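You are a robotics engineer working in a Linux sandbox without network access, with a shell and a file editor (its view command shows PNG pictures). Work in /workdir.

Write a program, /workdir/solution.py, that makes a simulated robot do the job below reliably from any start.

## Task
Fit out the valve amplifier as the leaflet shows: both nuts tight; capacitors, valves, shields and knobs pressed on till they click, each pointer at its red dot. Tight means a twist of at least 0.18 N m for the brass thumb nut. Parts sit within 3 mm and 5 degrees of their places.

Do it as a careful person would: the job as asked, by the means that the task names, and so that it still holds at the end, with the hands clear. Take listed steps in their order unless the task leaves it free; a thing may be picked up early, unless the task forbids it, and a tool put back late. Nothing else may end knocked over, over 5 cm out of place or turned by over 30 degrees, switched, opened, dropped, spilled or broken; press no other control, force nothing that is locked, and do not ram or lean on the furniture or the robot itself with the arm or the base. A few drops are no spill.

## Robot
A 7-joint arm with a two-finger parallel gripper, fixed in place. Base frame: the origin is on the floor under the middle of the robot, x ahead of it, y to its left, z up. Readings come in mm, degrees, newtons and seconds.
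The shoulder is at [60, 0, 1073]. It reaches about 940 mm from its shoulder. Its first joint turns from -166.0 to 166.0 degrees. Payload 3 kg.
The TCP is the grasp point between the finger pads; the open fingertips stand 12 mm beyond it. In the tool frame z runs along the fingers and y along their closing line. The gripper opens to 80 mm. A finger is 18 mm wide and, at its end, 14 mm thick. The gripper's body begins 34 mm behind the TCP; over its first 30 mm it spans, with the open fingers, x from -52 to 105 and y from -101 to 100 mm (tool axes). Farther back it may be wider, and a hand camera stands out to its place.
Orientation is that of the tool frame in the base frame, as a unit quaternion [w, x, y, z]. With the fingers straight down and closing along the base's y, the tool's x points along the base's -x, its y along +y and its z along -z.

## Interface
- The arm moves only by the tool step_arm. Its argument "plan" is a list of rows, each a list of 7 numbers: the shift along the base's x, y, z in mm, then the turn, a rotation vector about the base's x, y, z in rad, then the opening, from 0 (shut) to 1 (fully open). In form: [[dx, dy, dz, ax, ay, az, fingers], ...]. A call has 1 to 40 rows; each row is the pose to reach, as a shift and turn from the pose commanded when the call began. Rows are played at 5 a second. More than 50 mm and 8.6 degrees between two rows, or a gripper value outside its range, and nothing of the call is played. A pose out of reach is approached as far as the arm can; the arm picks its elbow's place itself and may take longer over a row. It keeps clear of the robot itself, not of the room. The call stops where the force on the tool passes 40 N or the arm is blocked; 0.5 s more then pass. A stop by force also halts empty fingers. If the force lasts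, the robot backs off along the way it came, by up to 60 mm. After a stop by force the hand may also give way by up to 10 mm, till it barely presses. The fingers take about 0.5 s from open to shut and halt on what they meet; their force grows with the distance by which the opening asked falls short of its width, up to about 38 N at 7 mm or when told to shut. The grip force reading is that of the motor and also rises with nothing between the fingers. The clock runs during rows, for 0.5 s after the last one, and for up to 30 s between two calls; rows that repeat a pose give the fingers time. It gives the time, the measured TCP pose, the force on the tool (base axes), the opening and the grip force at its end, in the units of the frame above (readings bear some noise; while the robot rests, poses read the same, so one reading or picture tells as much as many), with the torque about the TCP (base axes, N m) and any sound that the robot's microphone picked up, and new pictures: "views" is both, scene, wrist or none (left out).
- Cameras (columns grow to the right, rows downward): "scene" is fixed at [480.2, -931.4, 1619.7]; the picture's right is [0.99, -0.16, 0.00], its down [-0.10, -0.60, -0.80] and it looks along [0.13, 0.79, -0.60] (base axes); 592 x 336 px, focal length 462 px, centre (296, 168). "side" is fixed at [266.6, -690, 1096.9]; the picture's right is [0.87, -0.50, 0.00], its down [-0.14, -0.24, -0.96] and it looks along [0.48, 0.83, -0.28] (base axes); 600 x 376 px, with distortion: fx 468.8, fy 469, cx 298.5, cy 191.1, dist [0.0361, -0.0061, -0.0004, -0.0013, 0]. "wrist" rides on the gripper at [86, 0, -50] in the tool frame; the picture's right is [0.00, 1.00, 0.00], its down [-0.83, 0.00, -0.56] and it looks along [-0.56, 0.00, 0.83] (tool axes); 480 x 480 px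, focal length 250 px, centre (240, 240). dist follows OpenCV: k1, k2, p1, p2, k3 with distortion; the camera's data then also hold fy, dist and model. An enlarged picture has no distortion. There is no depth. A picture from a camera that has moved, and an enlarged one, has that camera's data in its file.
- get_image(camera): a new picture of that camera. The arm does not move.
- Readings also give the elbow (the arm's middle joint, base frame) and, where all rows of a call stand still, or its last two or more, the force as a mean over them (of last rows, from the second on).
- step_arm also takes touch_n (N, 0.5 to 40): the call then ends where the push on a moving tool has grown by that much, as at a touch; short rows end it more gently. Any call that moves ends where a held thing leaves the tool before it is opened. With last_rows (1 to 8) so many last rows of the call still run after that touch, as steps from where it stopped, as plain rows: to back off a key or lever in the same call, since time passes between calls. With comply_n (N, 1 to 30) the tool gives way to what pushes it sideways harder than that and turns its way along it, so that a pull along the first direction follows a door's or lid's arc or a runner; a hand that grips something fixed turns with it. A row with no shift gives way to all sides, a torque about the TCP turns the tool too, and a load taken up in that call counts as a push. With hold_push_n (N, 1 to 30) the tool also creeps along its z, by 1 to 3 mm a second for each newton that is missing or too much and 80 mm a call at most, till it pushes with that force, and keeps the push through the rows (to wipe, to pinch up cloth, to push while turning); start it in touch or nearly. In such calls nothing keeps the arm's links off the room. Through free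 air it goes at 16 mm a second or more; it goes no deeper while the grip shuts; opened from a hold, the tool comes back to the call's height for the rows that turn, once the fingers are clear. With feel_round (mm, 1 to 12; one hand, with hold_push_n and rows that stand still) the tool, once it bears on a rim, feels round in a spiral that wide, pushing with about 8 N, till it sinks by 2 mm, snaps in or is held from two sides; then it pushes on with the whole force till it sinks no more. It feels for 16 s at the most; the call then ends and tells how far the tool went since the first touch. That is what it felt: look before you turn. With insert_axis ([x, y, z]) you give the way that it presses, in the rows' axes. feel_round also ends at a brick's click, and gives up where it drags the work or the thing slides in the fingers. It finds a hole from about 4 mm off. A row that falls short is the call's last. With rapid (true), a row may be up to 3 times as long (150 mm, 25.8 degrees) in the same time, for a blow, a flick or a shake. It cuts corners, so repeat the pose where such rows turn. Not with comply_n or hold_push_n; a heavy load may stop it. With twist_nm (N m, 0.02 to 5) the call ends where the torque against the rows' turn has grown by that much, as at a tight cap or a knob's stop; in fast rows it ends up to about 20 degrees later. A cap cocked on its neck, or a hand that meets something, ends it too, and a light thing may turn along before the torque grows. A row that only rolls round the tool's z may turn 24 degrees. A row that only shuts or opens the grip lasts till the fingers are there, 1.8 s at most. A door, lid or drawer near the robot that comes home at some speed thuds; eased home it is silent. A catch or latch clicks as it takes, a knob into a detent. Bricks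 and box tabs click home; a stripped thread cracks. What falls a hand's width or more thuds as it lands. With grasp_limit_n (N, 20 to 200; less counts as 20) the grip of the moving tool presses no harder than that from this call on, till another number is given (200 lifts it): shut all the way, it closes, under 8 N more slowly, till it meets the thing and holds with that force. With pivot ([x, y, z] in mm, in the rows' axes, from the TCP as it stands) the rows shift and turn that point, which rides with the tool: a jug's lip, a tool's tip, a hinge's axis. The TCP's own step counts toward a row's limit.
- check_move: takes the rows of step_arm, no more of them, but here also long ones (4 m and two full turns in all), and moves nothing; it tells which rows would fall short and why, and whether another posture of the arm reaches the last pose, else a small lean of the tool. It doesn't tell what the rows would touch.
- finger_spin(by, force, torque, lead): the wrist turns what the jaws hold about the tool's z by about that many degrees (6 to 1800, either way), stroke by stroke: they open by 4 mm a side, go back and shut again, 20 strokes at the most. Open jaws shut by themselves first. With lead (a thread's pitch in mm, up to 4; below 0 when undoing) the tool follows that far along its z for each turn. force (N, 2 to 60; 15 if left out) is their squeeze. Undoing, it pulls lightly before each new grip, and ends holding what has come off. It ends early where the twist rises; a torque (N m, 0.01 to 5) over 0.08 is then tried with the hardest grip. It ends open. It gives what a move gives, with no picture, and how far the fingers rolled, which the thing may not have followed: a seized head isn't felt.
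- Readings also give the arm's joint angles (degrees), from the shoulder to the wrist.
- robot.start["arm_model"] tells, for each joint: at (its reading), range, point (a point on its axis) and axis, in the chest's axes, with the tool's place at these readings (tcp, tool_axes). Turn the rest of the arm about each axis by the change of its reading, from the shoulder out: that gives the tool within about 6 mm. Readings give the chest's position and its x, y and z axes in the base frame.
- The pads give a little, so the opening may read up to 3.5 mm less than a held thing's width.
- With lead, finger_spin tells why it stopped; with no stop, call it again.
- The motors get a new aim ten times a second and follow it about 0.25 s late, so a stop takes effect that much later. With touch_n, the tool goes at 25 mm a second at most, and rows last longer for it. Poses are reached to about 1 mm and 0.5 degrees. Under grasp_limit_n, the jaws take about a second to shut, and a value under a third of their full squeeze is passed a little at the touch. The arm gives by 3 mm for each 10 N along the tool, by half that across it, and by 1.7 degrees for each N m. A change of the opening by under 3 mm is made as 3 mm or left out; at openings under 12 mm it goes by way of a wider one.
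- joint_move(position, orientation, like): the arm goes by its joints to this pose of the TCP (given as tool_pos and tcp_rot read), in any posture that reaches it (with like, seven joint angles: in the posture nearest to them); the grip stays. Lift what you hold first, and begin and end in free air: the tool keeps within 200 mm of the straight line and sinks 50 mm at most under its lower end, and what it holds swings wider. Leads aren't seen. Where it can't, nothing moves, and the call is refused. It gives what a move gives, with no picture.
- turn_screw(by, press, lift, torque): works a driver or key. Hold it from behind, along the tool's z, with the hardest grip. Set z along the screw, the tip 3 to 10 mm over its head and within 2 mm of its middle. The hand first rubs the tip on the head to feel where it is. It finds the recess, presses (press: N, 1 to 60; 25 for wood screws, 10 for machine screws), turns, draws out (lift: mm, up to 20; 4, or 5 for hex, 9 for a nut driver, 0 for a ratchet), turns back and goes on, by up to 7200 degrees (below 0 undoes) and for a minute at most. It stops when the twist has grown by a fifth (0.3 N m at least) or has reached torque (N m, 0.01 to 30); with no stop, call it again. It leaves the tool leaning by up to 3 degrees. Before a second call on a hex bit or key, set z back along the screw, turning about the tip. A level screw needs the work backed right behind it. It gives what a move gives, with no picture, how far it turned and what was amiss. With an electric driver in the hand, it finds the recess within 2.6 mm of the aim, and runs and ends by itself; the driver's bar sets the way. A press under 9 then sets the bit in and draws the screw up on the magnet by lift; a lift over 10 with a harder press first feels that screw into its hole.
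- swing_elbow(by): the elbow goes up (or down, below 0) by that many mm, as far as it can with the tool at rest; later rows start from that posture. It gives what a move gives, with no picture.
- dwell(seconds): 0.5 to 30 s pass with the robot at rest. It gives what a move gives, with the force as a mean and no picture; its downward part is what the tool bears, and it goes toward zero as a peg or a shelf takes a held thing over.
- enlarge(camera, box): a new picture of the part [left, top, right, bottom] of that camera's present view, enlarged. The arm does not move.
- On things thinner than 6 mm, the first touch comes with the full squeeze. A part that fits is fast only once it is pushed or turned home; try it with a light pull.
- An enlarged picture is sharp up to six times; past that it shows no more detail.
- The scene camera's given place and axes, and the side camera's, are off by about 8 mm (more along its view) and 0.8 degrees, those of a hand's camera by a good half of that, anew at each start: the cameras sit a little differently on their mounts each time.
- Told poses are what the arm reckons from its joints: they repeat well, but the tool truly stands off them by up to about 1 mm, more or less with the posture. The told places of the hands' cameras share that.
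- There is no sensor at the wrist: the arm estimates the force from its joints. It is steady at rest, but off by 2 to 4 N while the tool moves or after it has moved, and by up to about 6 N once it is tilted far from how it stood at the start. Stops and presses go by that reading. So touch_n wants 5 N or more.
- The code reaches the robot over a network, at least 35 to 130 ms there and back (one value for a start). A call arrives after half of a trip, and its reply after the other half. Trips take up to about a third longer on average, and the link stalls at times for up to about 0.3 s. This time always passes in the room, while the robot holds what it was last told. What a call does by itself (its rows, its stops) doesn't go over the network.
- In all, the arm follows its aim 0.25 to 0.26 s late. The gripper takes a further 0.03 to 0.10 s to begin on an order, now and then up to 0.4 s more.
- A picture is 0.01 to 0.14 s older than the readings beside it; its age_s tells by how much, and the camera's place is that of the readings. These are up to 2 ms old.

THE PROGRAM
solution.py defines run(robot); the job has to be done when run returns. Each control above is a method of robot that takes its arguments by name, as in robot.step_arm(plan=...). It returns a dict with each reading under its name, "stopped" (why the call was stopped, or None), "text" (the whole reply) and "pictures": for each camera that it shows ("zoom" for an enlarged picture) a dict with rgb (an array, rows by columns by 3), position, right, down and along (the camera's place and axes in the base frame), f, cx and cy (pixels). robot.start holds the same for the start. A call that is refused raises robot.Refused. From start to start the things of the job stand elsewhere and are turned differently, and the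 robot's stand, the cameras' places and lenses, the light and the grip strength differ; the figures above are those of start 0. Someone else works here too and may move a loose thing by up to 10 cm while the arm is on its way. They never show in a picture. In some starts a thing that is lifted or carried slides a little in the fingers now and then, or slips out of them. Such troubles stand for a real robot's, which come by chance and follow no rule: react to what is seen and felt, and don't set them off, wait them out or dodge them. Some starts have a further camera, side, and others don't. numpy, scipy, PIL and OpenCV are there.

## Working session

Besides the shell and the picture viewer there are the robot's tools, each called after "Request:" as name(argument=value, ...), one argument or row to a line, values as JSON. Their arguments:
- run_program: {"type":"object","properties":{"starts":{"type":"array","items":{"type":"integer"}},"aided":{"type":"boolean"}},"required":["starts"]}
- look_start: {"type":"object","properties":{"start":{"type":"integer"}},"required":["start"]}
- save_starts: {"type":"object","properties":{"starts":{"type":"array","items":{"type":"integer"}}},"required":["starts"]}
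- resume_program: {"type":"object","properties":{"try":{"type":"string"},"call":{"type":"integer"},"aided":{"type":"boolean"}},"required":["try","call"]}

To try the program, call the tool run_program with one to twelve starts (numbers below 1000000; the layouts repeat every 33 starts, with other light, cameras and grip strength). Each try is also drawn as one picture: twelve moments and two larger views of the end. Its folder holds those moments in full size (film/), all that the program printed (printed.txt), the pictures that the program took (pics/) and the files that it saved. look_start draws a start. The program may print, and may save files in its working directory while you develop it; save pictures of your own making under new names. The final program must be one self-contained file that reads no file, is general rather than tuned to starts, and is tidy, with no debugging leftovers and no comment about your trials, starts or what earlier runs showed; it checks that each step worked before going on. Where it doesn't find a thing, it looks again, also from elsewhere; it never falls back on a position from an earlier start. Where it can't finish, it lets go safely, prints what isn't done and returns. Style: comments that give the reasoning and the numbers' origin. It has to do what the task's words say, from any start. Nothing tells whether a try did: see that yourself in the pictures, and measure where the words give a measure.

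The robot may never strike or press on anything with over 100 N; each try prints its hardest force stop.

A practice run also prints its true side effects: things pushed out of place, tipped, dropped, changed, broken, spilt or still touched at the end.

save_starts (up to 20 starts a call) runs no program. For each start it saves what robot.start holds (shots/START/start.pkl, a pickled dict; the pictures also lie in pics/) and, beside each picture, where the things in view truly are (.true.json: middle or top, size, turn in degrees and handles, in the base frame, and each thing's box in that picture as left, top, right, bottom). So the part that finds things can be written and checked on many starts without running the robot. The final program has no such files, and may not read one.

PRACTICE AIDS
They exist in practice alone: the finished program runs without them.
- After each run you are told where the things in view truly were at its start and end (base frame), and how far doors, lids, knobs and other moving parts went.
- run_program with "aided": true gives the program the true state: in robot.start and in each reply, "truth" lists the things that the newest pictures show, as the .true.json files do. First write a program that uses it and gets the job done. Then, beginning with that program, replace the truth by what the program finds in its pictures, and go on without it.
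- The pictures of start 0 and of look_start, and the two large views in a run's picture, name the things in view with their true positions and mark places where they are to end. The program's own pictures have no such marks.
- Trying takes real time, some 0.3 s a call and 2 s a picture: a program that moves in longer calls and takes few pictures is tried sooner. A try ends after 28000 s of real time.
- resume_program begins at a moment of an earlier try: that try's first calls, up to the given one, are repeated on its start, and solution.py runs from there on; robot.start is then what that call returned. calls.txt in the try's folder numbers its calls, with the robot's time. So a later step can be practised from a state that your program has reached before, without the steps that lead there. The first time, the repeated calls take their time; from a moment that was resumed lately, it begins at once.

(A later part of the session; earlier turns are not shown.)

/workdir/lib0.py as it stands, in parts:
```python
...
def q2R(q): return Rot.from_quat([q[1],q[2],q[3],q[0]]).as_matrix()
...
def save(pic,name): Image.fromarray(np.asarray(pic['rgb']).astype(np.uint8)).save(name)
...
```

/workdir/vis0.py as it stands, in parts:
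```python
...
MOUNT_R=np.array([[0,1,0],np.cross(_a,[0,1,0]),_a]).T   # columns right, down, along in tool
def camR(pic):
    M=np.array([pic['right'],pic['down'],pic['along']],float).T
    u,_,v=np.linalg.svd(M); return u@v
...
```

View /workdir/tmp/m.png

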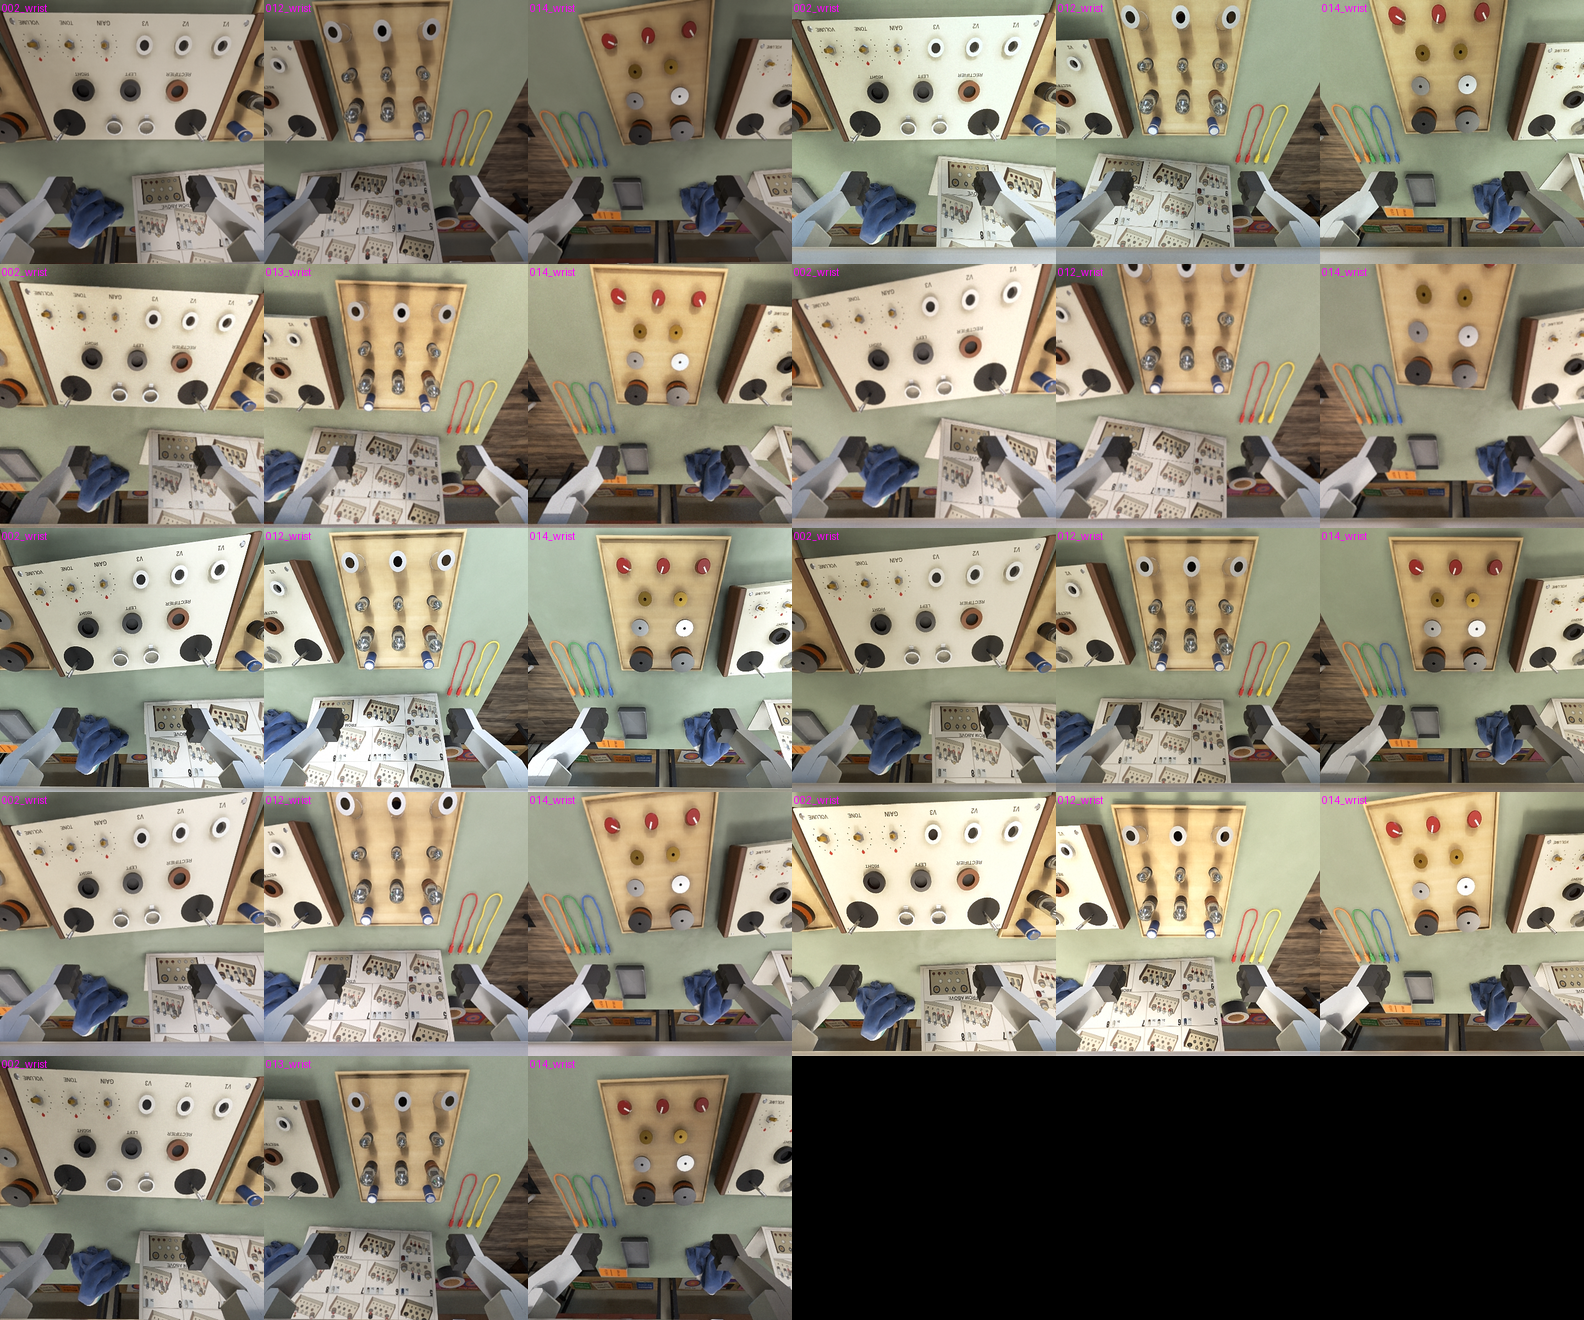

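```bash
cd /workdir; python3 - <<'E'
exec(open('vis0.py').read())
np.set_printoptions(precision=2,suppress=True,linewidth=200)
for s in (34,37,38,39,40,41,43,44,45):
    d=pickle.load(open(f'runs/013_start{s}/data.pkl','rb'))
    A=[];b=[];rv=[]
    for v in d['views']:
        R=q2R(v['q']); A.append(np.c_[R,np.eye(3)]); b.append(v['pic']['position']-np.array(v['p'])); rv.append(np.degrees(Rot.from_matrix(MOUNT_R.T@R.T@camR(v['pic'])).as_rotvec()))
    A=np.concatenate(A);b=np.concatenate(b); x=np.linalg.lstsq(A,b,rcond=None)[0]
    p=d['views'][0]['pic']
    print(s,x,np.std(A@x-b).round(2),np.mean(rv,0),np.std(rv,0),{k:p[k] for k in p if k in('f','cx','cy','fy','dist')},p['rgb'].shape,p['rgb'].dtype)
print(p['position'],p['right'].tolist(),p['along'].tolist())
E
```

```text
34 [ 86.14  -0.04 -50.2   -0.47   1.17  -0.14] 0.13 [ 0.01  0.02 -0.02] [0.05 0.03 0.04] {'f': 250.1, 'cx': 240.0, 'cy': 240.0} (480, 480, 3) uint8
37 [ 86.35  -0.05 -50.71   0.67  -1.02  -0.67] 0.15 [-0.02 -0.04  0.13] [0.07 0.05 0.06] {'f': 250.1, 'cx': 240.0, 'cy': 240.0} (480, 480, 3) uint8
38 [ 86.2    0.04 -50.73   1.16   0.58  -0.7 ] 0.15 [-0.03  0.02 -0.06] [0.08 0.06 0.05] {'f': 250.1, 'cx': 240.0, 'cy': 240.0} (480, 480, 3) uint8
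39 [ 86.1   -0.04 -50.45   1.2   -0.27  -0.43] 0.14 [-0.01 -0.02 -0.02] [0.05 0.03 0.06] {'f': 250.1, 'cx': 240.0, 'cy': 240.0} (480, 480, 3) uint8
40 [ 86.23   0.03 -50.78  -1.51  -0.5   -0.82] 0.13 [-0.01 -0.05  0.02] [0.05 0.06 0.04] {'f': 250.1, 'cx': 240.0, 'cy': 240.0} (480, 480, 3) uint8
41 [ 86.2   -0.13 -50.44   0.86   1.03  -0.38] 0.11 [-0.01 -0.    0.05] [0.05 0.05 0.04] {'f': 250.1, 'cx': 240.0, 'cy': 240.0} (480, 480, 3) uint8
43 [ 86.19   0.01 -50.32   0.44  -1.03  -0.1 ] 0.15 [ 0.   -0.01 -0.01] [0.04 0.04 0.04] {'f': 250.1, 'cx': 240.0, 'cy': 240.0} (480, 480, 3) uint8
44 [ 86.21   0.   -50.27   0.26   1.08  -0.15] 0.17 [-0.05 -0.03 -0.01] [0.07 0.06 0.04] {'f': 250.1, 'cx': 240.0, 'cy': 240.0} (480, 480, 3) uint8
45 [ 86.22  -0.05 -50.39  -0.31   1.07  -0.23] 0.13 [-0.02 -0.04  0.08] [0.03 0.05 0.02] {'f': 250.1, 'cx': 240.0, 'cy': 240.0} (480, 480, 3) uint8
[ 522.3  101.2 1199.7] [0.0015, 1.0, -0.0007] [0.5617, -0.0015, -0.8273]
```

```bash
mkdir -p /workdir/src; cd /workdir; cat > src/a_geom.py <<'E'
import math

import cv2
import numpy as np
from scipy import ndimage
from scipy.optimize import least_squares
from scipy.spatial.transform import Rotation

# ---------------------------------------------------------------------------------------------
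# Geometry. Lengths are in mm, angles in degrees, forces in N.
# ---------------------------------------------------------------------------------------------

UP = np.array([0.0, 0.0, 1.0])
FINGERS_DOWN = np.diag([-1.0, 1.0, -1.0])


def turn(rotvec):
    return Rotation.from_rotvec(rotvec, degrees=True).as_matrix()


def rot_z(angle):
    return turn([0, 0, angle])


def wrap(angle):
    return (angle + 180) % 360 - 180


def bearing(v):
    return math.degrees(math.atan2(v[1], v[0]))


def hand_axes(yaw, tilt=0.0):
    """Tool axes. At yaw 0 the camera is on the robot's side of the fingers. The tilt is about
    the closing line, so the pads stay upright; above 0 it raises the camera."""
    return rot_z(yaw) @ turn([0, tilt, 0]) @ FINGERS_DOWN
E
cat > src/c_see.py <<'E'


# ---------------------------------------------------------------------------------------------
# Seeing: the drawn outlines of a thing are laid onto the edges in the hand camera's pictures.
# ---------------------------------------------------------------------------------------------

# The hand camera's mount as the data sheet gives it (columns: right, down, along).
MOUNT_AT = np.array([86.0, 0.0, -50.0])
MOUNT_AXES = np.array([[0, 1, 0], [-0.8273, 0, -0.5617], [-0.5617, 0, 0.8273]]).T
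PLAIN_F = 250.0


class View:
    """One picture of the hand camera, with the camera's true place."""

    def __init__(self, picture, mount_error, gap):
        self.rgb = np.asarray(picture["rgb"], np.float32)
        self.f = picture["f"]
        # The told centre counts from the first pixel's corner, arrays from its middle.
        self.centre = np.array([picture["cx"], picture["cy"]]) - 0.5
        told = np.array([picture["right"], picture["down"], picture["along"]], float).T
        self.told_axes = Rotation.from_matrix(told).as_matrix()
        self.told_eye = np.array(picture["position"], float)
        self.tool_axes = self.told_axes @ MOUNT_AXES.T
        self.tcp = self.told_eye - self.tool_axes @ MOUNT_AT
        self.gap = gap
        self.correct(mount_error)

    def correct(self, error):
        """The mount's error is a shift and a turn in the camera's own axes."""
        self.eye = self.told_eye + self.told_axes @ error[:3]
        self.axes = self.told_axes @ turn(error[3:6])

    def project(self, points):
        d = (points - self.eye) @ self.axes
        return self.centre + self.f * d[..., :2] / np.maximum(d[..., 2:], 1.0)

    def sample(self, uv, image=None):
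        flat = uv.reshape(-1, 2).astype(np.float32)
        # OpenCV takes maps of under 32767 a side, so the list is folded into rows.
        grid = np.resize(flat, (len(flat) // 1024 + 1, 1024, 2))
        out = cv2.remap(self.rgb if image is None else image, grid, None, cv2.INTER_LINEAR,
                        borderMode=cv2.BORDER_REPLICATE)
        return out.reshape(grid.shape[0] * 1024, -1)[:len(flat)].reshape(uv.shape[:-1] + (-1,))

    def shows(self, points, posts=()):
        """Which points are in the picture, hidden neither by the hand nor by the posts
        (upright cylinders: x, y, foot, top, radius)."""
        uv = self.project(points)
        ok = ((uv > 3) & (uv < np.array(self.rgb.shape[1::-1]) - 4)).all(-1)
        ray = (points - self.eye) @ self.tool_axes
        eye = (self.eye - self.tcp) @ self.tool_axes
        ok &= eye[2] + ray[..., 2] * (eye[0] - 20) / np.maximum(-ray[..., 0], 1e-6) > -30
        for side in (-1, 1):
            inner = side * (self.gap / 2 - 1.5)
            for depth, z0, z1 in ((17, -8, 13.5), (27, -40, -2)):
                low = np.array([-10.5, min(inner, inner + side * depth), z0])
                high = np.array([10.5, max(inner, inner + side * depth), z1])
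                with np.errstate(divide="ignore", invalid="ignore"):
                    a, b = (low - eye) / ray, (high - eye) / ray
                enter, leave = np.minimum(a, b).max(-1), np.maximum(a, b).min(-1)
                ok &= ~((enter < leave) & (enter < 1))
        ray = points - self.eye
        level = (ray[..., :2] ** 2).sum(-1) + 1e-9
        for x, y, foot, top, radius in posts:
            to_post = np.array([x, y]) - self.eye[:2]
            first = (top - self.eye[2]) / ray[..., 2]
            last = np.minimum((foot - self.eye[2]) / ray[..., 2], 1)
            t = np.clip(ray[..., :2] @ to_post / level, first, last)
            miss = np.linalg.norm(ray[..., :2] * t[..., None] - to_post, axis=-1)
            ok &= (miss > radius) | (first > last)
        return ok

    def normals(self, points, tangents):
        uv = self.project(points)
        along = self.project(points + 0.1 * tangents) - uv
        along /= np.linalg.norm(along, axis=-1, keepdims=True) + 1e-9
        return uv, np.stack([-along[..., 1], along[..., 0]], -1)

    def edges(self, uv, normals, signs, window):
        """The clearest edge within so many pixels across each outline point: its offset, and
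        its strength in grey levels a pixel. A sign says which side has to be the brighter."""
        steps = np.arange(-window - 2, window + 2.01, 0.5)
        line = uv[:, None] + normals[:, None] * steps[:, None]
        beside = normals[:, None, ::-1] * [1, -1]
        strip = sum(self.sample(line + k * beside) for k in (-1, 0, 1)) / 3
        slope = 2 * ndimage.gaussian_filter1d(strip, 1.4, axis=1, order=1, mode="nearest")
        strength = np.linalg.norm(slope, axis=2) / math.sqrt(3)
        peak = (strength >= np.roll(strength, 1, 1)) & (strength > np.roll(strength, -1, 1))
        peak &= (slope.sum(2) * signs[:, None] >= 0) & (abs(steps) <= window)
        # Of edges that are both clear, the nearer one is the likelier.
        merit = peak * np.sqrt(strength) * np.exp(-(steps / window) ** 2)
        k = np.clip(merit.argmax(1), 1, len(steps) - 2)
        before, at, after = (strength[np.arange(len(k)), k + d] for d in (-1, 0, 1))
        offset = steps[k] + 0.25 * (after - before) / np.maximum(2 * at - before - after, 1e-6)
        return offset, at * peak.any(1)


def outline(shape, eye, spacing):
    """Points, tangents and edge signs of a turned shape as seen from the eye (shape's frame).
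    The shape is its profile from the foot up and in over the top: rows of radius, height, sign
    of the rim there and sign of the flank above it (None: nothing to be seen there)."""
    rho, facing = math.hypot(eye[0], eye[1]) + 1e-6, math.atan2(eye[1], eye[0])
    limits = [2.0]
    for (r0, z0, *_), (r1, z1, *_) in zip(shape, shape[1:]):
        # A flank faces the eye where the cosine of the angle round from it exceeds this.
        if z1 == z0:
            limits.append(-2.0 if (r0 - r1) * (eye[2] - z0) > 0 else 2.0)
        else:
            limits.append((r0 + (r1 - r0) * (eye[2] - z0) / (z1 - z0)) / rho)
    limits.append(-2.0)
    points, tangents, signs = [], [], []
    for i, (r, z, rim, flank) in enumerate(shape):
        if rim is not None:
            a = np.linspace(-np.pi, np.pi, max(12, int(2 * np.pi * r / spacing)), endpoint=False)
            a = a[np.cos(a) > min(limits[i:i + 2])] + facing
            points.append(np.c_[r * np.cos(a), r * np.sin(a), z + 0 * a])
            tangents.append(np.c_[-np.sin(a), np.cos(a), 0 * a])
            signs.append(rim + 0 * a)
        if flank is not None and abs(limits[i + 1]) < 0.95:
            r1, z1 = shape[i + 1][:2]
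            n = max(1, int((z1 - z) / spacing))
            for side in (-1, 1):
                a = facing + side * math.acos(limits[i + 1])
                foot = np.array([r * math.cos(a), r * math.sin(a), z])
                rise = np.array([r1 * math.cos(a), r1 * math.sin(a), z1]) - foot
                points.append(foot + np.outer((np.arange(n) + 0.5) / n, rise))
                tangents.append(np.tile(side * rise / np.linalg.norm(rise), (n, 1)))
                signs.append(np.full(n, float(flank)))
    return np.concatenate(points), np.concatenate(tangents), np.concatenate(signs)


def align(views, drawing, pose, x, windows, posts=(), spread=None, error_of=None):
    """Adjust x till the drawing lies on the pictures' edges. drawing(eye) gives an outline,
    pose(x) its axes and origin, and error_of(x), if given, the camera's mount error. The edges
    are sought within ever smaller windows (pixels). spread says how far each x may be expected
    to move. Returns x and the share of the visible outline that met an edge."""
    x = first = np.array(x, float)
    spread = np.full(len(x), 100.0) if spread is None else np.array(spread, float)

    def misfit(x):
        axes, origin = pose(x)
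        parts = []
        for view, points, found, normals in matches:
            if error_of:
                view.correct(error_of(x))
            parts.append(((view.project(points @ axes.T + origin) - found) * normals).sum(1))
        return np.concatenate(parts)

    for window in windows:
        axes, origin = pose(x)
        matches, weights, expected = [], [], 0
        for view in views:
            points, tangents, signs = drawing((view.eye - origin) @ axes)
            keep = view.shows(points @ axes.T + origin, posts)
            if not keep.any():
                continue
            points = points[keep]
            uv, normals = view.normals(points @ axes.T + origin, tangents[keep] @ axes.T)
            offset, strength = view.edges(uv, normals, signs[keep], window)
            # Grain alone makes slopes of 1 to 2 grey levels a pixel.
            ok = strength > 2.0
            matches.append((view, points[ok], (uv + offset[:, None] * normals)[ok], normals[ok]))
            weights.append(np.minimum(strength[ok] / 10, 1))
            expected += len(points)
        if sum(map(len, weights)) < 12:
            return x, 0.0
        weights, scale = np.concatenate(weights), max(0.4, window / 4)
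        for _ in range(3):
            # Gauss-Newton, with stray edges weighed down (Cauchy).
            r = misfit(x)
            slopes = np.array([(misfit(x + d) - r) / 0.01 for d in 0.01 * np.eye(len(x))])
            w = weights / (1 + (r / scale) ** 2)
            x = x - np.linalg.solve((slopes * w) @ slopes.T + np.diag(spread ** -2),
                                    (slopes * w) @ r + (x - first) / spread ** 2)
        r = misfit(x)
    return x, float((abs(r) < 1.0).sum() / expected)
E
cat > dev.py <<'E'
import glob,pickle,json,sys,time
from PIL import Image
for f in sorted(glob.glob('/workdir/src/[a-d]_*.py')): exec(compile(open(f).read(),f,'exec'))
np.set_printoptions(precision=2,suppress=True,linewidth=200)
Z6=np.zeros(6)
def draw(v,drawing,axes,origin,posts=(),S=2,img=None,col=(255,0,255)):
    if img is None: img=cv2.resize(v.rgb.astype(np.uint8),None,fx=S,fy=S,interpolation=cv2.INTER_CUBIC)
    P,T,s=drawing((v.eye-origin)@axes); W=P@axes.T+origin
    for u in v.project(W[v.shows(W,posts)]):
        cv2.circle(img,tuple(np.round((u+.5)*S-.5).astype(int)),0,col,-1)
    return img
def tile(ims,cols,name='tmp/m.png'):
    h=max(i.shape[0] for i in ims);w=max(i.shape[1] for i in ims)
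    M=np.zeros((h*((len(ims)+cols-1)//cols),w*min(cols,len(ims)),3),np.uint8)
    for k,i in enumerate(ims): M[h*(k//cols):h*(k//cols)+i.shape[0],w*(k%cols):w*(k%cols)+i.shape[1]]=i
    Image.fromarray(M).save('/workdir/'+name)
E
python3 - <<'E'
exec(open('/workdir/dev.py').read())
d=pickle.load(open('runs/007_start0/cal.pkl','rb'))
cal=np.array([-1.14,0.8,-7.8,-0.274,0.09,-0.279])
V=[View(x['pic'],cal,80) for x in d if x['kind']=='full']
CH=np.array([696.05,119.11,792.05])+rot_z(-1.41)@[2.1,4.12,0]
X,Y=np.meshgrid(np.arange(-115,115,.25),np.arange(-185,185,.25),indexing='ij')
P=np.stack([X,Y,0*X],-1)@rot_z(-1.41).T+CH
v=V[2]; im=v.sample(v.project(P)).astype(np.uint8).copy()
for x in range(-110,111,10): cv2.line(im,(0,int((x+115)*4)),(12,int((x+115)*4)),(255,0,255)); cv2.putText(im,str(x),(14,int((x+115)*4)+4),0,.35,(255,0,255))
for y in range(-180,181,10): cv2.line(im,(int((y+185)*4),450),(int((y+185)*4),470),(255,0,255))
for y in range(-180,181,20): cv2.putText(im,str(y),(int((y+185)*4)-12,484),0,.35,(255,0,255))
tile([im],1)
m=v.shows(v.eye+300*np.stack([(np.arange(480)[None,:]-239.5)/250+np.zeros((480,1)),(np.arange(480)[:,None]-239.5)/250+np.zeros((1,480)),np.ones((480,480))],-1)@v.axes.T)
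tile([(v.rgb*(0.5+0.5*m[...,None])).astype(np.uint8)],1,'tmp/m1.png')
E
```

```text
(no output)
```

View /workdir/tmp/m.png

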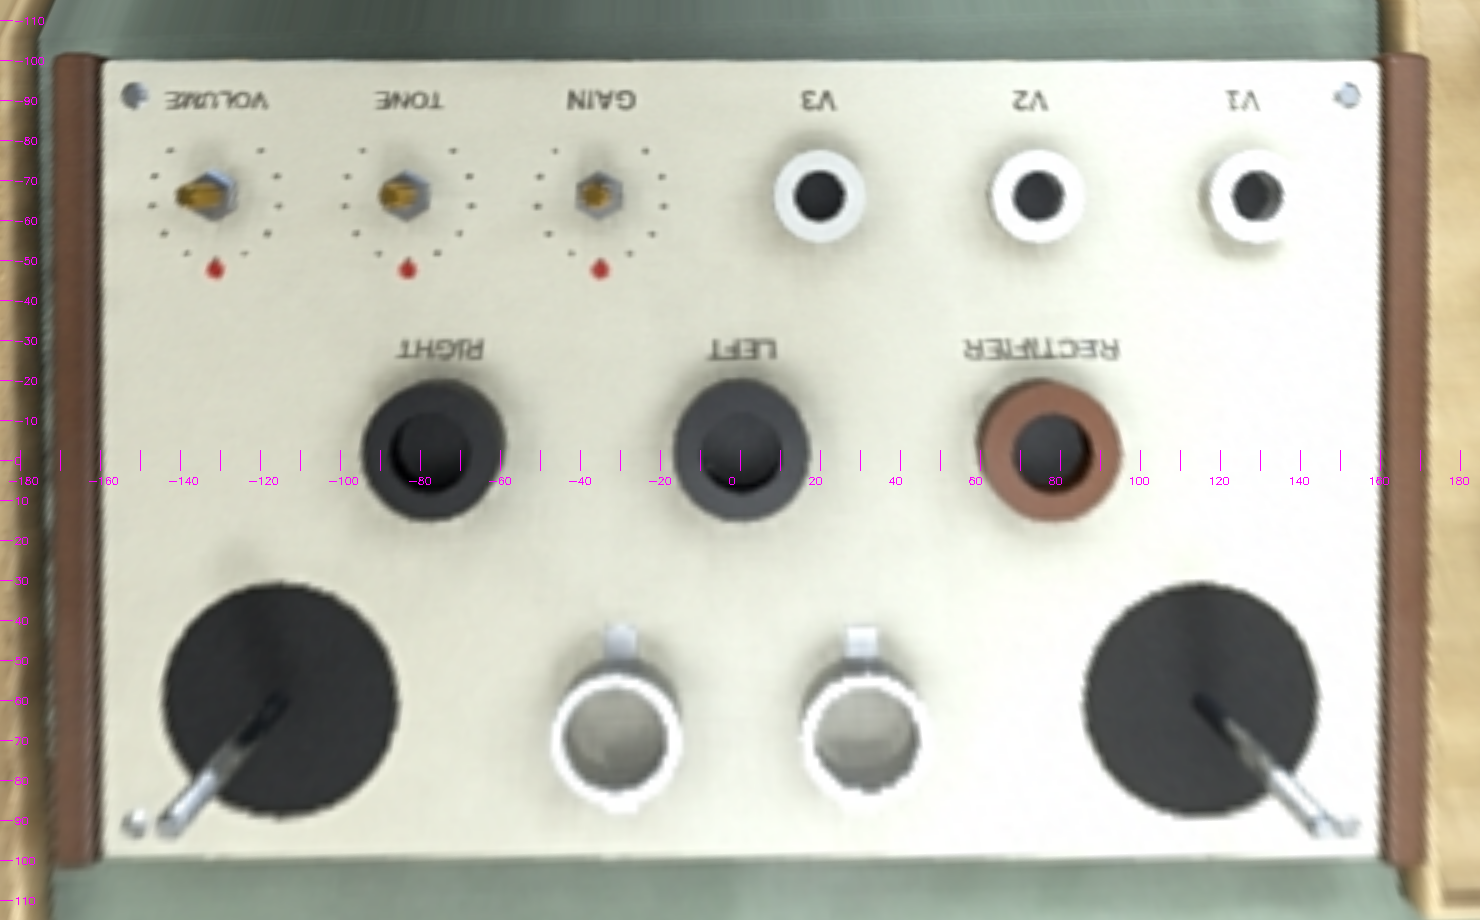

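View /workdir/tmp/m1.png

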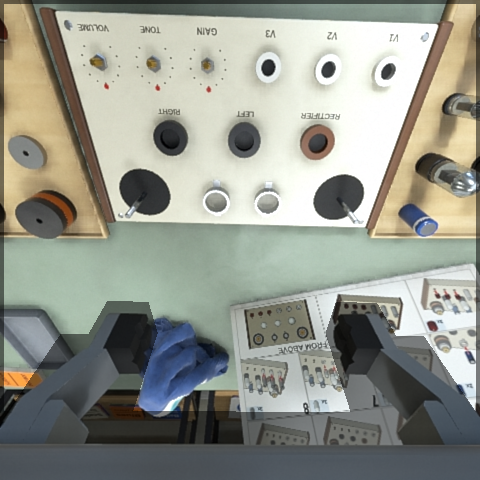

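```bash
cd /workdir; cat > src/b_model.py <<'E'


# ---------------------------------------------------------------------------------------------
# The things, measured in enlarged pictures. A shape is a turned profile, see outline(); an edge
# sign of 1 says brighter outside, -1 brighter inside, 0 either.
# ---------------------------------------------------------------------------------------------

# The chassis' frame: origin in the middle of the deck, x from the knobs to the transformers.
DECK_HALF = (100, 160)
CHEEK = 12
DECK_HEIGHT = 52
TRAY_FLOOR = 5
BOLTS = [(60, -115), (60, 115)]
CLIPS = [(62, -30), (62, 30)]
BLACK_SOCKETS = [(-4, -75), (-4, 0)]
BROWN_SOCKET = [(-4, 75)]
SMALL_SOCKETS = [(-66, 19), (-66, 72), (-66, 125)]
SHAFTS = [(-66, -131), (-66, -83), (-66, -35)]
RED_DOTS = [(x + 18.5, y) for x, y in SHAFTS]
DECK_MARKS = [
    (BOLTS, [(29.5, 0.5, 1, None)]),
    (BLACK_SOCKETS + BROWN_SOCKET, [(16.8, 0, 1, 1), (16.8, 10, 1, None), (9.9, 10, 1, None)]),
    (SMALL_SOCKETS, [(11.2, 0, 0, 0), (11.2, 8, 0, None), (6.35, 8, 1, None)]),
    (RED_DOTS, [(2.2, 0, 1, None)]),
]
E
cat > src/d_find.py <<'E'


def level_pose(x):
    """Axes and origin of a thing that stands level: x, y, z and, if it has one, its yaw."""
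    return rot_z(x[3] if len(x) > 3 else 0), np.asarray(x[:3], float)


def deck_drawing(eye):
    pieces = []
    for places, shape in DECK_MARKS:
        for x, y in places:
            points, tangents, signs = outline(shape, eye - [x, y, 0], 2.0)
            pieces.append((points + [x, y, 0], tangents, signs))
    return tuple(np.concatenate(column) for column in zip(*pieces))


def search_deck(view, heights):
    """The likeliest places of the chassis in a picture: the picture is laid flat at each height
    and compared with a sketch of the deck, light with dark pads, sockets and cheeks."""
    cell = 3.0
    u, v = np.meshgrid(np.arange(-44, 45) * cell, np.arange(-64, 65) * cell, indexing="ij")
    sketches = {}
    for yaw in range(-40, 41, 4):
        x, y, _ = np.moveaxis(np.dstack([u, v, 0 * u]) @ rot_z(yaw), 2, 0)
        sketch = np.full(u.shape, 0.55, np.float32)
        sketch[(abs(x) < DECK_HALF[0]) & (abs(y) < DECK_HALF[1] + CHEEK)] = 0.2
        sketch[(abs(x) < DECK_HALF[0]) & (abs(y) < DECK_HALF[1])] = 1.0
        for places, radius in ((BOLTS, 29), (BLACK_SOCKETS + BROWN_SOCKET, 17), (SMALL_SOCKETS, 6)):
            for px, py in places:
                sketch[np.hypot(x - px, y - py) < radius] = 0.1
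        sketches[yaw] = fine_detail(sketch)
    x, y = np.meshgrid(view.eye[0] + np.arange(-60, 160) * cell,
                       view.eye[1] + np.arange(-170, 170) * cell, indexing="ij")
    found = []
    for z in heights:
        uv = view.project(np.dstack([x, y, z + 0 * x]))
        flat = fine_detail(view.sample(uv).mean(2))
        for yaw, sketch in sketches.items():
            _, match, _, (j, i) = cv2.minMaxLoc(cv2.matchTemplate(flat, sketch, cv2.TM_CCOEFF_NORMED))
            found.append((match, [x[i + 44, 0], y[0, j + 64], z, yaw]))
    return [place for _, place in sorted(found, reverse=True)[:3]]


def fine_detail(image):
    """Takes out grain and the slow changes of the light."""
    return cv2.GaussianBlur(image, (0, 0), 1.0) - cv2.GaussianBlur(image, (0, 0), 8.0)
E
cat > t1.py <<'E'
exec(open('/workdir/dev.py').read())
res={}
for s in (34,37,38,39,40,41,43,44,45):
    d=pickle.load(open(f'runs/013_start{s}/data.pkl','rb'))
    T=d['truth']; ch=[t for t in T if t['name']=='amplifier chassis'][0]
    V=[View(v['pic'],Z6,80) for v in d['views']]
    t0=time.time()
    c=search_deck(V[0],range(700,900,15))
    x,sup=max((align(V[:1],deck_drawing,level_pose,x,(5,3,2,1.5)) for x in c),key=lambda a:a[1])
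    t1=time.time()
    C=V[1:7]
    # per view first
    xs=[align([v],deck_drawing,level_pose,x,(12,8,5,3,2)) for v in C]
    y=np.r_[np.mean([a[0] for a in xs],0),Z6]
    y,s2=align(C,deck_drawing,level_pose,y,(10,6,4,2.5,1.5,1.5),spread=[50,50,50,10,5,5,10,1,1,1],error_of=lambda x:x[4:])
    for v in V: v.correct(y[4:])
    e=np.array([align([v],deck_drawing,level_pose,y[:4],(2,1.5))[0]-y[:4] for v in C])
    print(s,ch['centre'][:2],ch['yaw']+90,np.array(c[0]),x,round(sup,2),y,round(s2,2),'dev',abs(e).max(0),round(t1-t0,1),round(time.time()-t1,1))
    res[s]=y
pickle.dump(res,open('tmp/cal.pkl','wb'))
E
python3 t1.py
```

```text
34 [612.0, 171.0] 0.0 [608.8 167.1 790.    0. ] [609.29 167.92 791.02  -0.31] 0.96 [610.99 172.01 791.29  -0.38   0.43   1.18   2.15   0.05   0.43   0.32] 0.93 dev [0.19 0.12 0.16 0.04] 0.6 0.5
37 [679.0, 170.0] 1.0 [679.2 168.2 790.    0. ] [679.5  168.46 787.57   1.25] 0.94 [679.99 169.44 791.55   0.98   2.27   2.27  -2.78  -0.08  -0.23   0.2 ] 0.93 dev [0.38 0.42 0.49 0.06] 0.5 0.5
38 [601.0, 64.0] -3.0 [610.8  74.1 790.   -4. ] [610.76  72.68 788.25  -2.32] 0.96 [607.68  70.66 793.56  -1.73  -4.34  -1.87  -4.27  -0.29   0.57  -0.28] 0.44 dev [0.29 0.35 1.27 0.28] 0.5 0.5
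39 [740.0, 110.0] 8.0 [736.8 109.2 790.    8. ] [738.4  109.13 788.43   8.44] 0.92 [740.74 110.84 790.91   8.15   1.01   2.63   0.88  -0.1    0.02   0.32] 0.92 dev [0.19 0.14 0.12 0.03] 0.5 0.5
40 [712.0, 106.0] 6.0 [715.9 105.5 790.    8. ] [717.21 107.35 789.01   6.01] 0.85 [710.52 105.54 791.71   5.96   1.23  -4.18  -5.41  -0.02  -0.39  -0.07] 0.93 dev [0.15 0.19 0.14 0.03] 0.5 0.5
41 [656.0, 157.0] 4.0 [658.1 161.  790.    4. ] [659.54 161.87 787.75   3.87] 0.94 [656.3  158.08 791.14   3.93  -3.43  -2.53  -4.56  -0.25   0.02  -0.04] 0.94 dev [0.13 0.1  0.16 0.05] 0.5 0.5
43 [685.0, 110.0] 6.0 [685.1 111.3 790.    8. ] [686.62 111.05 788.13   6.42] 0.94 [685.04 108.7  791.51   6.11  -1.81   2.85  -2.85   0.3   -0.11   0.26] 0.93 dev [0.11 0.19 0.11 0.03] 0.5 0.5
44 [591.0, 70.0] 2.0 [585.4  65.5 790.    0. ] [585.24  65.26 792.57   1.79] 0.98 [589.96  70.08 791.8    1.9    3.35   1.24   2.04  -0.47   0.16   0.01] 0.55 dev [2.13 1.29 0.84 0.37] 0.5 0.5
45 [692.0, 97.0] -2.0 [693.3  95.2 790.    0. ] [691.58  96.7  791.31  -2.15] 0.93 [691.05  98.29 791.85  -2.14   3.29  -0.94   0.19  -0.09  -0.27  -0.09] 0.94 dev [0.15 0.3  0.27 0.01] 0.5 0.5
```

```bash
cd /workdir; cat >> src/d_find.py <<'E'


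def find_deck(view, heights, posts=()):
    """The chassis' pose (x, y, z, yaw) from one picture, and the share of its marks seen."""
    fits = [align([view], deck_drawing, level_pose, place, (5, 3, 2, 1.5), posts)
            for place in search_deck(view, heights)]
    return max(fits, key=lambda fit: fit[1])


def solve_mount(views, poses):
    """The camera's mount error and the chassis' pose that agree with all views, from the poses
    that the single views gave. Also returns the share of the marks that then meet an edge."""
    marks = np.array([(x, y, 0) for x, y in BOLTS + SHAFTS + SMALL_SOCKETS])
    seen = [view.project(marks @ rot_z(pose[3]).T + pose[:3]) for view, pose in zip(views, poses)]
    # The data sheet's figures for the mount: some mm, most along the view, and half a degree.
    spread = np.array([50, 50, 50, 10, 4, 4, 6, 0.6, 0.6, 0.6])
    first = np.r_[np.median(poses, axis=0), np.zeros(6)]

    def misfit(x):
        for view in views:
            view.correct(x[4:])
        points = marks @ rot_z(x[3]).T + x[:3]
        return np.r_[np.ravel([v.project(points) - uv for v, uv in zip(views, seen)]), (x - first) / spread]

    x = least_squares(misfit, first).x
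    x, share = align(views, deck_drawing, level_pose, x, (4, 2.5, 1.5, 1.5), spread=spread,
                     error_of=lambda x: x[4:])
    return x[4:], x[:4], share
E
cat > t1.py <<'E'
exec(open('/workdir/dev.py').read())
res={}
for s in (34,37,38,39,40,41,43,44,45):
    d=pickle.load(open(f'runs/013_start{s}/data.pkl','rb'))
    T=d['truth']; ch=[t for t in T if t['name']=='amplifier chassis'][0]
    V=[View(v['pic'],Z6,80) for v in d['views']]
    t0=time.time()
    x,sup=find_deck(V[0],range(700,900,15))
    C=V[1:7]
    xs=[find_deck(v,[x[2]]) for v in C]
    cal,y,s2=solve_mount(C,[a[0] for a in xs])
    for v in V: v.correct(cal)
    e=np.array([align([v],deck_drawing,level_pose,y,(2,1.5))[0]-y for v in C])
    print(s,ch['centre'][:2],ch['yaw']+90,np.array([a[1] for a in xs]),y,cal,round(s2,2),'dev',abs(e).max(0),round(time.time()-t0,1))
    res[s]=np.r_[y,cal]
pickle.dump(res,open('tmp/cal.pkl','wb'))
E
python3 t1.py
```

```text
34 [612.0, 171.0] 0.0 [0.92 0.94 0.88 0.96 0.46 0.9 ] [679.89 183.62 649.55 -65.26] [ -9.82 -76.84 114.71  -7.26  -7.5   66.08] 0.08 dev [0.46 1.   1.15 0.42] 1.5
37 [679.0, 170.0] 1.0 [0.93 0.94 0.92 0.96 0.52 0.96] [782.48 166.29 557.16  70.37] [ 102.69 -132.2   194.03   -0.02   -8.12  -72.58] 0.12 dev [1.34 0.94 2.97 0.19] 1.4
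38 [601.0, 64.0] -3.0 [0.91 0.93 0.91 0.94 0.47 0.94] [673.29  74.77 639.65 -64.54] [  -1.46 -100.89  117.95   -9.07   -7.07   62.38] 0.13 dev [0.92 1.04 2.3  0.3 ] 1.4
39 [740.0, 110.0] 8.0 [0.91 0.93 0.87 0.94 0.4  0.93] [824.13 101.08 609.52  68.89] [ 39.11 -96.92 147.54  -4.99   2.53 -63.89] 0.08 dev [0.56 0.6  3.68 0.34] 1.5
40 [712.0, 106.0] 6.0 [0.93 0.95 0.88 0.95 0.41 0.9 ] [808.73  99.61 566.28  70.17] [  65.09 -125.68  177.59   -3.56   -4.1   -66.86] 0.11 dev [0.83 1.1  2.26 0.47] 1.4
41 [656.0, 157.0] 4.0 [0.93 0.94 0.91 0.96 0.38 0.96] [748.78 148.99 589.36  66.33] [ 55.61 -99.7  159.92  -2.02  -1.71 -64.81] 0.09 dev [0.88 0.96 2.58 0.33] 1.5
43 [685.0, 110.0] 6.0 [0.93 0.94 0.91 0.97 0.46 0.95] [788.61  99.79 554.96  67.67] [  87.78 -124.21  186.3    -2.23   -7.54  -64.94] 0.1 dev [0.43 0.82 1.36 0.57] 1.5
44 [591.0, 70.0] 2.0 [0.92 0.94 0.92 0.96 0.42 0.96] [672.05  58.33 616.82  63.55] [ 46.33 -91.73 150.59  -2.22   2.01 -65.07] 0.09 dev [0.48 0.68 1.69 0.25] 1.5
45 [692.0, 97.0] -2.0 [0.93 0.94 0.91 0.96 0.46 0.95] [778.71 101.82 605.18 -71.52] [-50.73 -99.55 150.21  -3.8   -0.69  70.93] 0.11 dev [0.85 0.56 0.7  0.93] 1.5
```

```bash
cd /workdir; python3 - <<'E'
s=open('src/d_find.py').read()
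s=s.replace('''    x, y = np.meshgrid(view.eye[0] + np.arange(-60, 160) * cell,
                       view.eye[1] + np.arange(-170, 170) * cell, indexing="ij")
''','''    middle, span = view.ground(np.mean(heights)), np.arange(-160, 160) * cell
    x, y = np.meshgrid(middle[0] + span, middle[1] + span, indexing="ij")
''')
open('src/d_find.py','w').write(s)
s=open('src/c_see.py').read()
s=s.replace('''PLAIN_F = 250.0
''','''# The middle of the picture's part that the fingers leave free, as a direction in tool axes.
GAZE = np.array([-0.319, 0.0, 0.948])
''')
s=s.replace('''    def sample(self, uv, image=None):''','''    def ground(self, z):
        """Where the camera's gaze meets that height."""
        ray = self.tool_axes @ GAZE
        return self.eye + ray * (z - self.eye[2]) / ray[2]

    def sample(self, uv, image=None):''')
open('src/c_see.py','w').write(s)
E
python3 t1.py
```

```text
34 [612.0, 171.0] 0.0 [0.92 0.94 0.88 0.96 0.91 0.9 ] [610.99 172.01 791.29  -0.38] [0.44 1.18 2.15 0.05 0.43 0.32] 0.93 dev [0.19 0.12 0.16 0.04] 1.8
37 [679.0, 170.0] 1.0 [0.93 0.94 0.92 0.96 0.94 0.96] [679.98 169.44 791.55   0.97] [ 2.28  2.28 -2.78 -0.07 -0.23  0.21] 0.93 dev [0.38 0.42 0.49 0.06] 1.8
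38 [601.0, 64.0] -3.0 [0.91 0.93 0.91 0.94 0.94 0.94] [602.92  64.72 791.23  -2.42] [-8.04 -6.85 -6.55 -0.34 -0.08  0.11] 0.93 dev [0.24 0.19 0.21 0.03] 1.9
39 [740.0, 110.0] 8.0 [0.91 0.93 0.87 0.94 0.92 0.93] [740.74 110.84 790.91   8.16] [ 1.    2.64  0.88 -0.1   0.03  0.31] 0.92 dev [0.19 0.14 0.12 0.03] 1.8
40 [712.0, 106.0] 6.0 [0.93 0.95 0.88 0.95 0.92 0.9 ] [710.52 105.54 791.71   5.96] [ 1.23 -4.18 -5.41 -0.02 -0.39 -0.06] 0.93 dev [0.15 0.19 0.14 0.03] 1.8
41 [656.0, 157.0] 4.0 [0.93 0.94 0.91 0.96 0.94 0.96] [656.3  158.08 791.14   3.93] [-3.43 -2.53 -4.56 -0.25  0.02 -0.04] 0.94 dev [0.13 0.1  0.16 0.05] 1.8
43 [685.0, 110.0] 6.0 [0.93 0.94 0.91 0.97 0.9  0.95] [685.04 108.7  791.51   6.11] [-1.81  2.85 -2.85  0.3  -0.11  0.26] 0.93 dev [0.11 0.19 0.11 0.03] 1.9
44 [591.0, 70.0] 2.0 [0.93 0.94 0.92 0.96 0.92 0.96] [591.07  70.75 792.23   1.95] [ 4.22  3.1   2.82 -0.25  0.17 -0.1 ] 0.93 dev [0.13 0.11 0.16 0.03] 1.7
45 [692.0, 97.0] -2.0 [0.93 0.94 0.91 0.96 0.93 0.95] [691.05  98.29 791.85  -2.14] [ 3.3  -0.94  0.19 -0.09 -0.27 -0.08] 0.94 dev [0.15 0.3  0.27 0.01] 1.7
```

```bash
cd /workdir; cat > t2.py <<'E'
exec(open('/workdir/dev.py').read())
res=pickle.load(open('tmp/cal.pkl','rb'))
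D={}
for s in res:
    d=pickle.load(open(f'runs/013_start{s}/data.pkl','rb'))
    D[s]=[View(v['pic'],res[s][4:],80) for v in d['views']]
def ring(V,c,r,sign,R,arc=None):
    # free circle x,y,z,r
    x=np.r_[c,r].astype(float)
    for w in (2,1.5):
        ob=[]
        for v,(A,o) in V:
            a=np.linspace(0,2*np.pi,60,endpoint=False)
            e=(v.eye-o)@A-x[:3]; ca=np.cos(a-np.arctan2(e[1],e[0]))
            if arc=='near': a=a[ca>0.25]
            if arc=='far': a=a[ca<0]
            U=np.c_[np.cos(a),np.sin(a),0*a]; T=np.c_[-np.sin(a),np.cos(a),0*a]
            P=(x[:3]+x[3]*U)@A.T+o; k=v.shows(P)
            if k.sum()<5: continue
            uv,n=v.normals(P[k],T[k]@A.T); off,st=v.edges(uv,n,np.full(k.sum(),sign),w); ok=st>3
            ob.append((v,A,o,U[k][ok],(uv+off[:,None]*n)[ok],n[ok]))
        f=lambda y: np.concatenate([((v.project((y[:3]+y[3]*U)@A.T+o)-u)*n).sum(1) for v,A,o,U,u,n in ob])
        r_=least_squares(f,x,loss='cauchy',f_scale=.3); x=r_.x
    return x,np.median(abs(r_.fun)).round(2)
V=[(v,level_pose(res[s][:4])) for s in res for v in D[s][1:7]]
for p in BOLTS: print('pad',ring(V,[*p,.5],29.5,1,0))
for p in BLACK_SOCKETS+BROWN_SOCKET: print('big',ring(V,[*p,0],16.8,1,0,'near'),ring(V,[*p,10],16.8,1,0,'far'),ring(V,[*p,10],9.9,1,0))
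for p in SMALL_SOCKETS: print('small',ring(V,[*p,0],11.2,0,0,'near'),ring(V,[*p,8],11.2,0,0),ring(V,[*p,8],6.35,1,0))
for p in RED_DOTS: print('dot',ring(V,[*p,0],2.2,1,0))
for p in CLIPS: print('clip',ring(V,[*p,12],15.2,0,0),ring(V,[*p,12],12.8,0,0))
E
python3 t2.py
```

```text
pad (array([  60.15, -115.09,    0.17,   29.59]), np.float64(0.14))
pad (array([ 60.07, 115.04,   0.29,  29.56]), np.float64(0.13))
big (array([ -3.96, -75.05,  -0.14,  16.35]), np.float64(0.17)) (array([ -3.92, -75.13,   9.91,  16.52]), np.float64(0.13)) (array([ -3.98, -75.1 ,   9.97,   9.73]), np.float64(0.12))
big (array([-3.98, -0.06,  0.88, 16.78]), np.float64(0.17)) (array([-3.91, -0.05, 10.15, 16.53]), np.float64(0.11)) (array([-4.01, -0.05,  9.9 ,  9.77]), np.float64(0.17))
big (array([-3.97, 75.02,  0.15, 16.53]), np.float64(0.11)) (array([-3.93, 74.99, 10.03, 16.61]), np.float64(0.11)) (array([-3.95, 75.03, 10.01,  9.68]), np.float64(0.12))
small (array([-66.73,  19.08,   0.61,  10.48]), np.float64(0.39)) (array([-66.03,  18.94,   8.05,  11.1 ]), np.float64(0.12)) (array([-66.05,  18.95,   8.13,   6.14]), np.float64(0.18))
small (array([-66.08,  71.9 ,  -0.  ,  11.  ]), np.float64(0.21)) (array([-66.03,  72.02,   7.95,  11.12]), np.float64(0.13)) (array([-66.05,  72.03,   8.16,   6.16]), np.float64(0.16))
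small (array([-66.07, 125.17,  -0.14,  10.97]), np.float64(0.17)) (array([-66.02, 125.08,   7.97,  11.13]), np.float64(0.15)) (array([-66.09, 125.1 ,   8.16,   6.17]), np.float64(0.18))
dot (array([ -47.61, -131.08,    0.35,    2.07]), np.float64(0.17))
dot (array([-47.6 , -83.08,   0.37,   2.05]), np.float64(0.17))
dot (array([-47.64, -35.07,   0.37,   2.06]), np.float64(0.16))
clip (array([ 62.69, -29.87,  11.74,  14.11]), np.float64(0.36)) (array([ 62.72, -29.89,  11.67,  14.02]), np.float64(0.37))
clip (array([62.7 , 29.84, 11.61, 14.09]), np.float64(0.35)) (array([62.7 , 29.86, 11.58, 14.02]), np.float64(0.35))
```

```bash
cd /workdir; sed -i 's/(29.5, 0.5, 1, None)/(29.6, 0.25, 1, None)/; s/\[(16.8, 0, 1, 1), (16.8, 10, 1, None), (9.9, 10, 1, None)\]/[(16.5, 0, 1, 1), (16.5, 10, 1, None), (9.7, 10, 1, None)]/; s/\[(11.2, 0, 0, 0), (11.2, 8, 0, None), (6.35, 8, 1, None)\]/[(11.1, 0, 0, 0), (11.1, 8, 0, None), (6.2, 8, 1, None)]/; s/(2.2, 0, 1, None)/(2.1, 0.3, 1, None)/; s/x + 18.5/x + 18.4/' src/b_model.py
cat > tmp/shapes.py <<'E'
N=None
SH=dict(
transformer=[(29,0,1,1),(29,11,-1,0),(29,25,1,1),(29,36,0,N),(4,36,1,N)],
disc=[(20,0,0,0),(20,8,0,N),(3.5,8,1,N)],
nut=[(14,5,0,0),(14,15,0,N),(3.2,15,1,N)],
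knob=[(12,0,1,1),(12,18.7,0,N),(10.7,20,N,N)],
capacitor=[(12.5,0,1,1),(12.5,38,-1,0),(12.5,42,1,1),(12.5,49,0,N),(11.5,50,N,N),(9.4,50,-1,N)],
shield=[(13,0,0,0),(13,62,0,N),(6.8,62,1,N)],
power=[(15.3,7,1,1),(15.3,29,0,N),(14.5,29,N,0),(14.5,62,0,0),(14.5,70,0,0),(9,79,0,0),(2,83,0,N)],
rectifier=[(15.3,7,1,1),(15.3,29,0,N),(13.5,29,N,0),(18,56,N,0),(14,76,0,0),(9,88,0,0),(2,93,0,N)],
small=[(10.2,7,0,0),(10.2,38,0,0),(10.2,45,0,0),(6,52,0,0),(1.5,57,0,N)])
POS=dict(transformer=(800.3,-146.4),disc=(720.4,-145.5),nut=(656.2,-160.4),knob=(599.8,-196.3),capacitor=(803.2,357.6),shield=(599.2,357.6),power=(735.2,357.6),rectifier=(735.2,501.6),small=(667.2,357.6))
E
cat > t3.py <<'E'
exec(open('/workdir/dev.py').read()); exec(open('tmp/shapes.py').read())
d=pickle.load(open('runs/007_start0/cal.pkl','rb'))
cal=np.array([-1.14,0.8,-7.8,-0.274,0.09,-0.279])
V=[View(x['pic'],cal,80) for x in d if x['kind']!='full' and x['tag']!='c']
ims=[]
for k in sys.argv[1:]:
    sh=SH[k]; dr=lambda e:outline(sh,e,1.0); o=np.array([*POS[k],745.])
    h=sh[-1][1]
    W=[v for v in V if v.shows(np.array([o,o+[0,0,h]])).all()]
    x,s=align(W,dr,level_pose,o,(6,4,3,2),spread=[9,9,.01]); print(k,x,s,len(W))
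    W.sort(key=lambda v:-np.linalg.norm((v.eye-o)[:2])/(v.eye-o)[2])
    for v in [W[0],W[len(W)//2],W[-1]]:
        P=dr(v.eye-x)[0]+x; uv=v.project(P); c=(uv.max(0)+uv.min(0))/2; r=np.ptp(uv,axis=0).max()*.6; S=250/r
        M=np.array([[S,0,250-S*c[0]],[0,S,250-S*c[1]]]); im=cv2.warpAffine(v.rgb.astype(np.uint8),M,(500,500),flags=cv2.INTER_CUBIC)
        for u in (uv-c)*S+250: cv2.circle(im,tuple(np.round(u).astype(int)),1,(255,0,255),-1)
        ims.append(im)
tile(ims,3)
E
python3 t3.py power rectifier small
```

```text
power [734.61 358.43 745.  ] 0.5348927875243664 6
rectifier [734.14 502.68 745.  ] 0.5134486071085494 5
small [666.43 358.18 745.  ] 0.557201646090535 5
```

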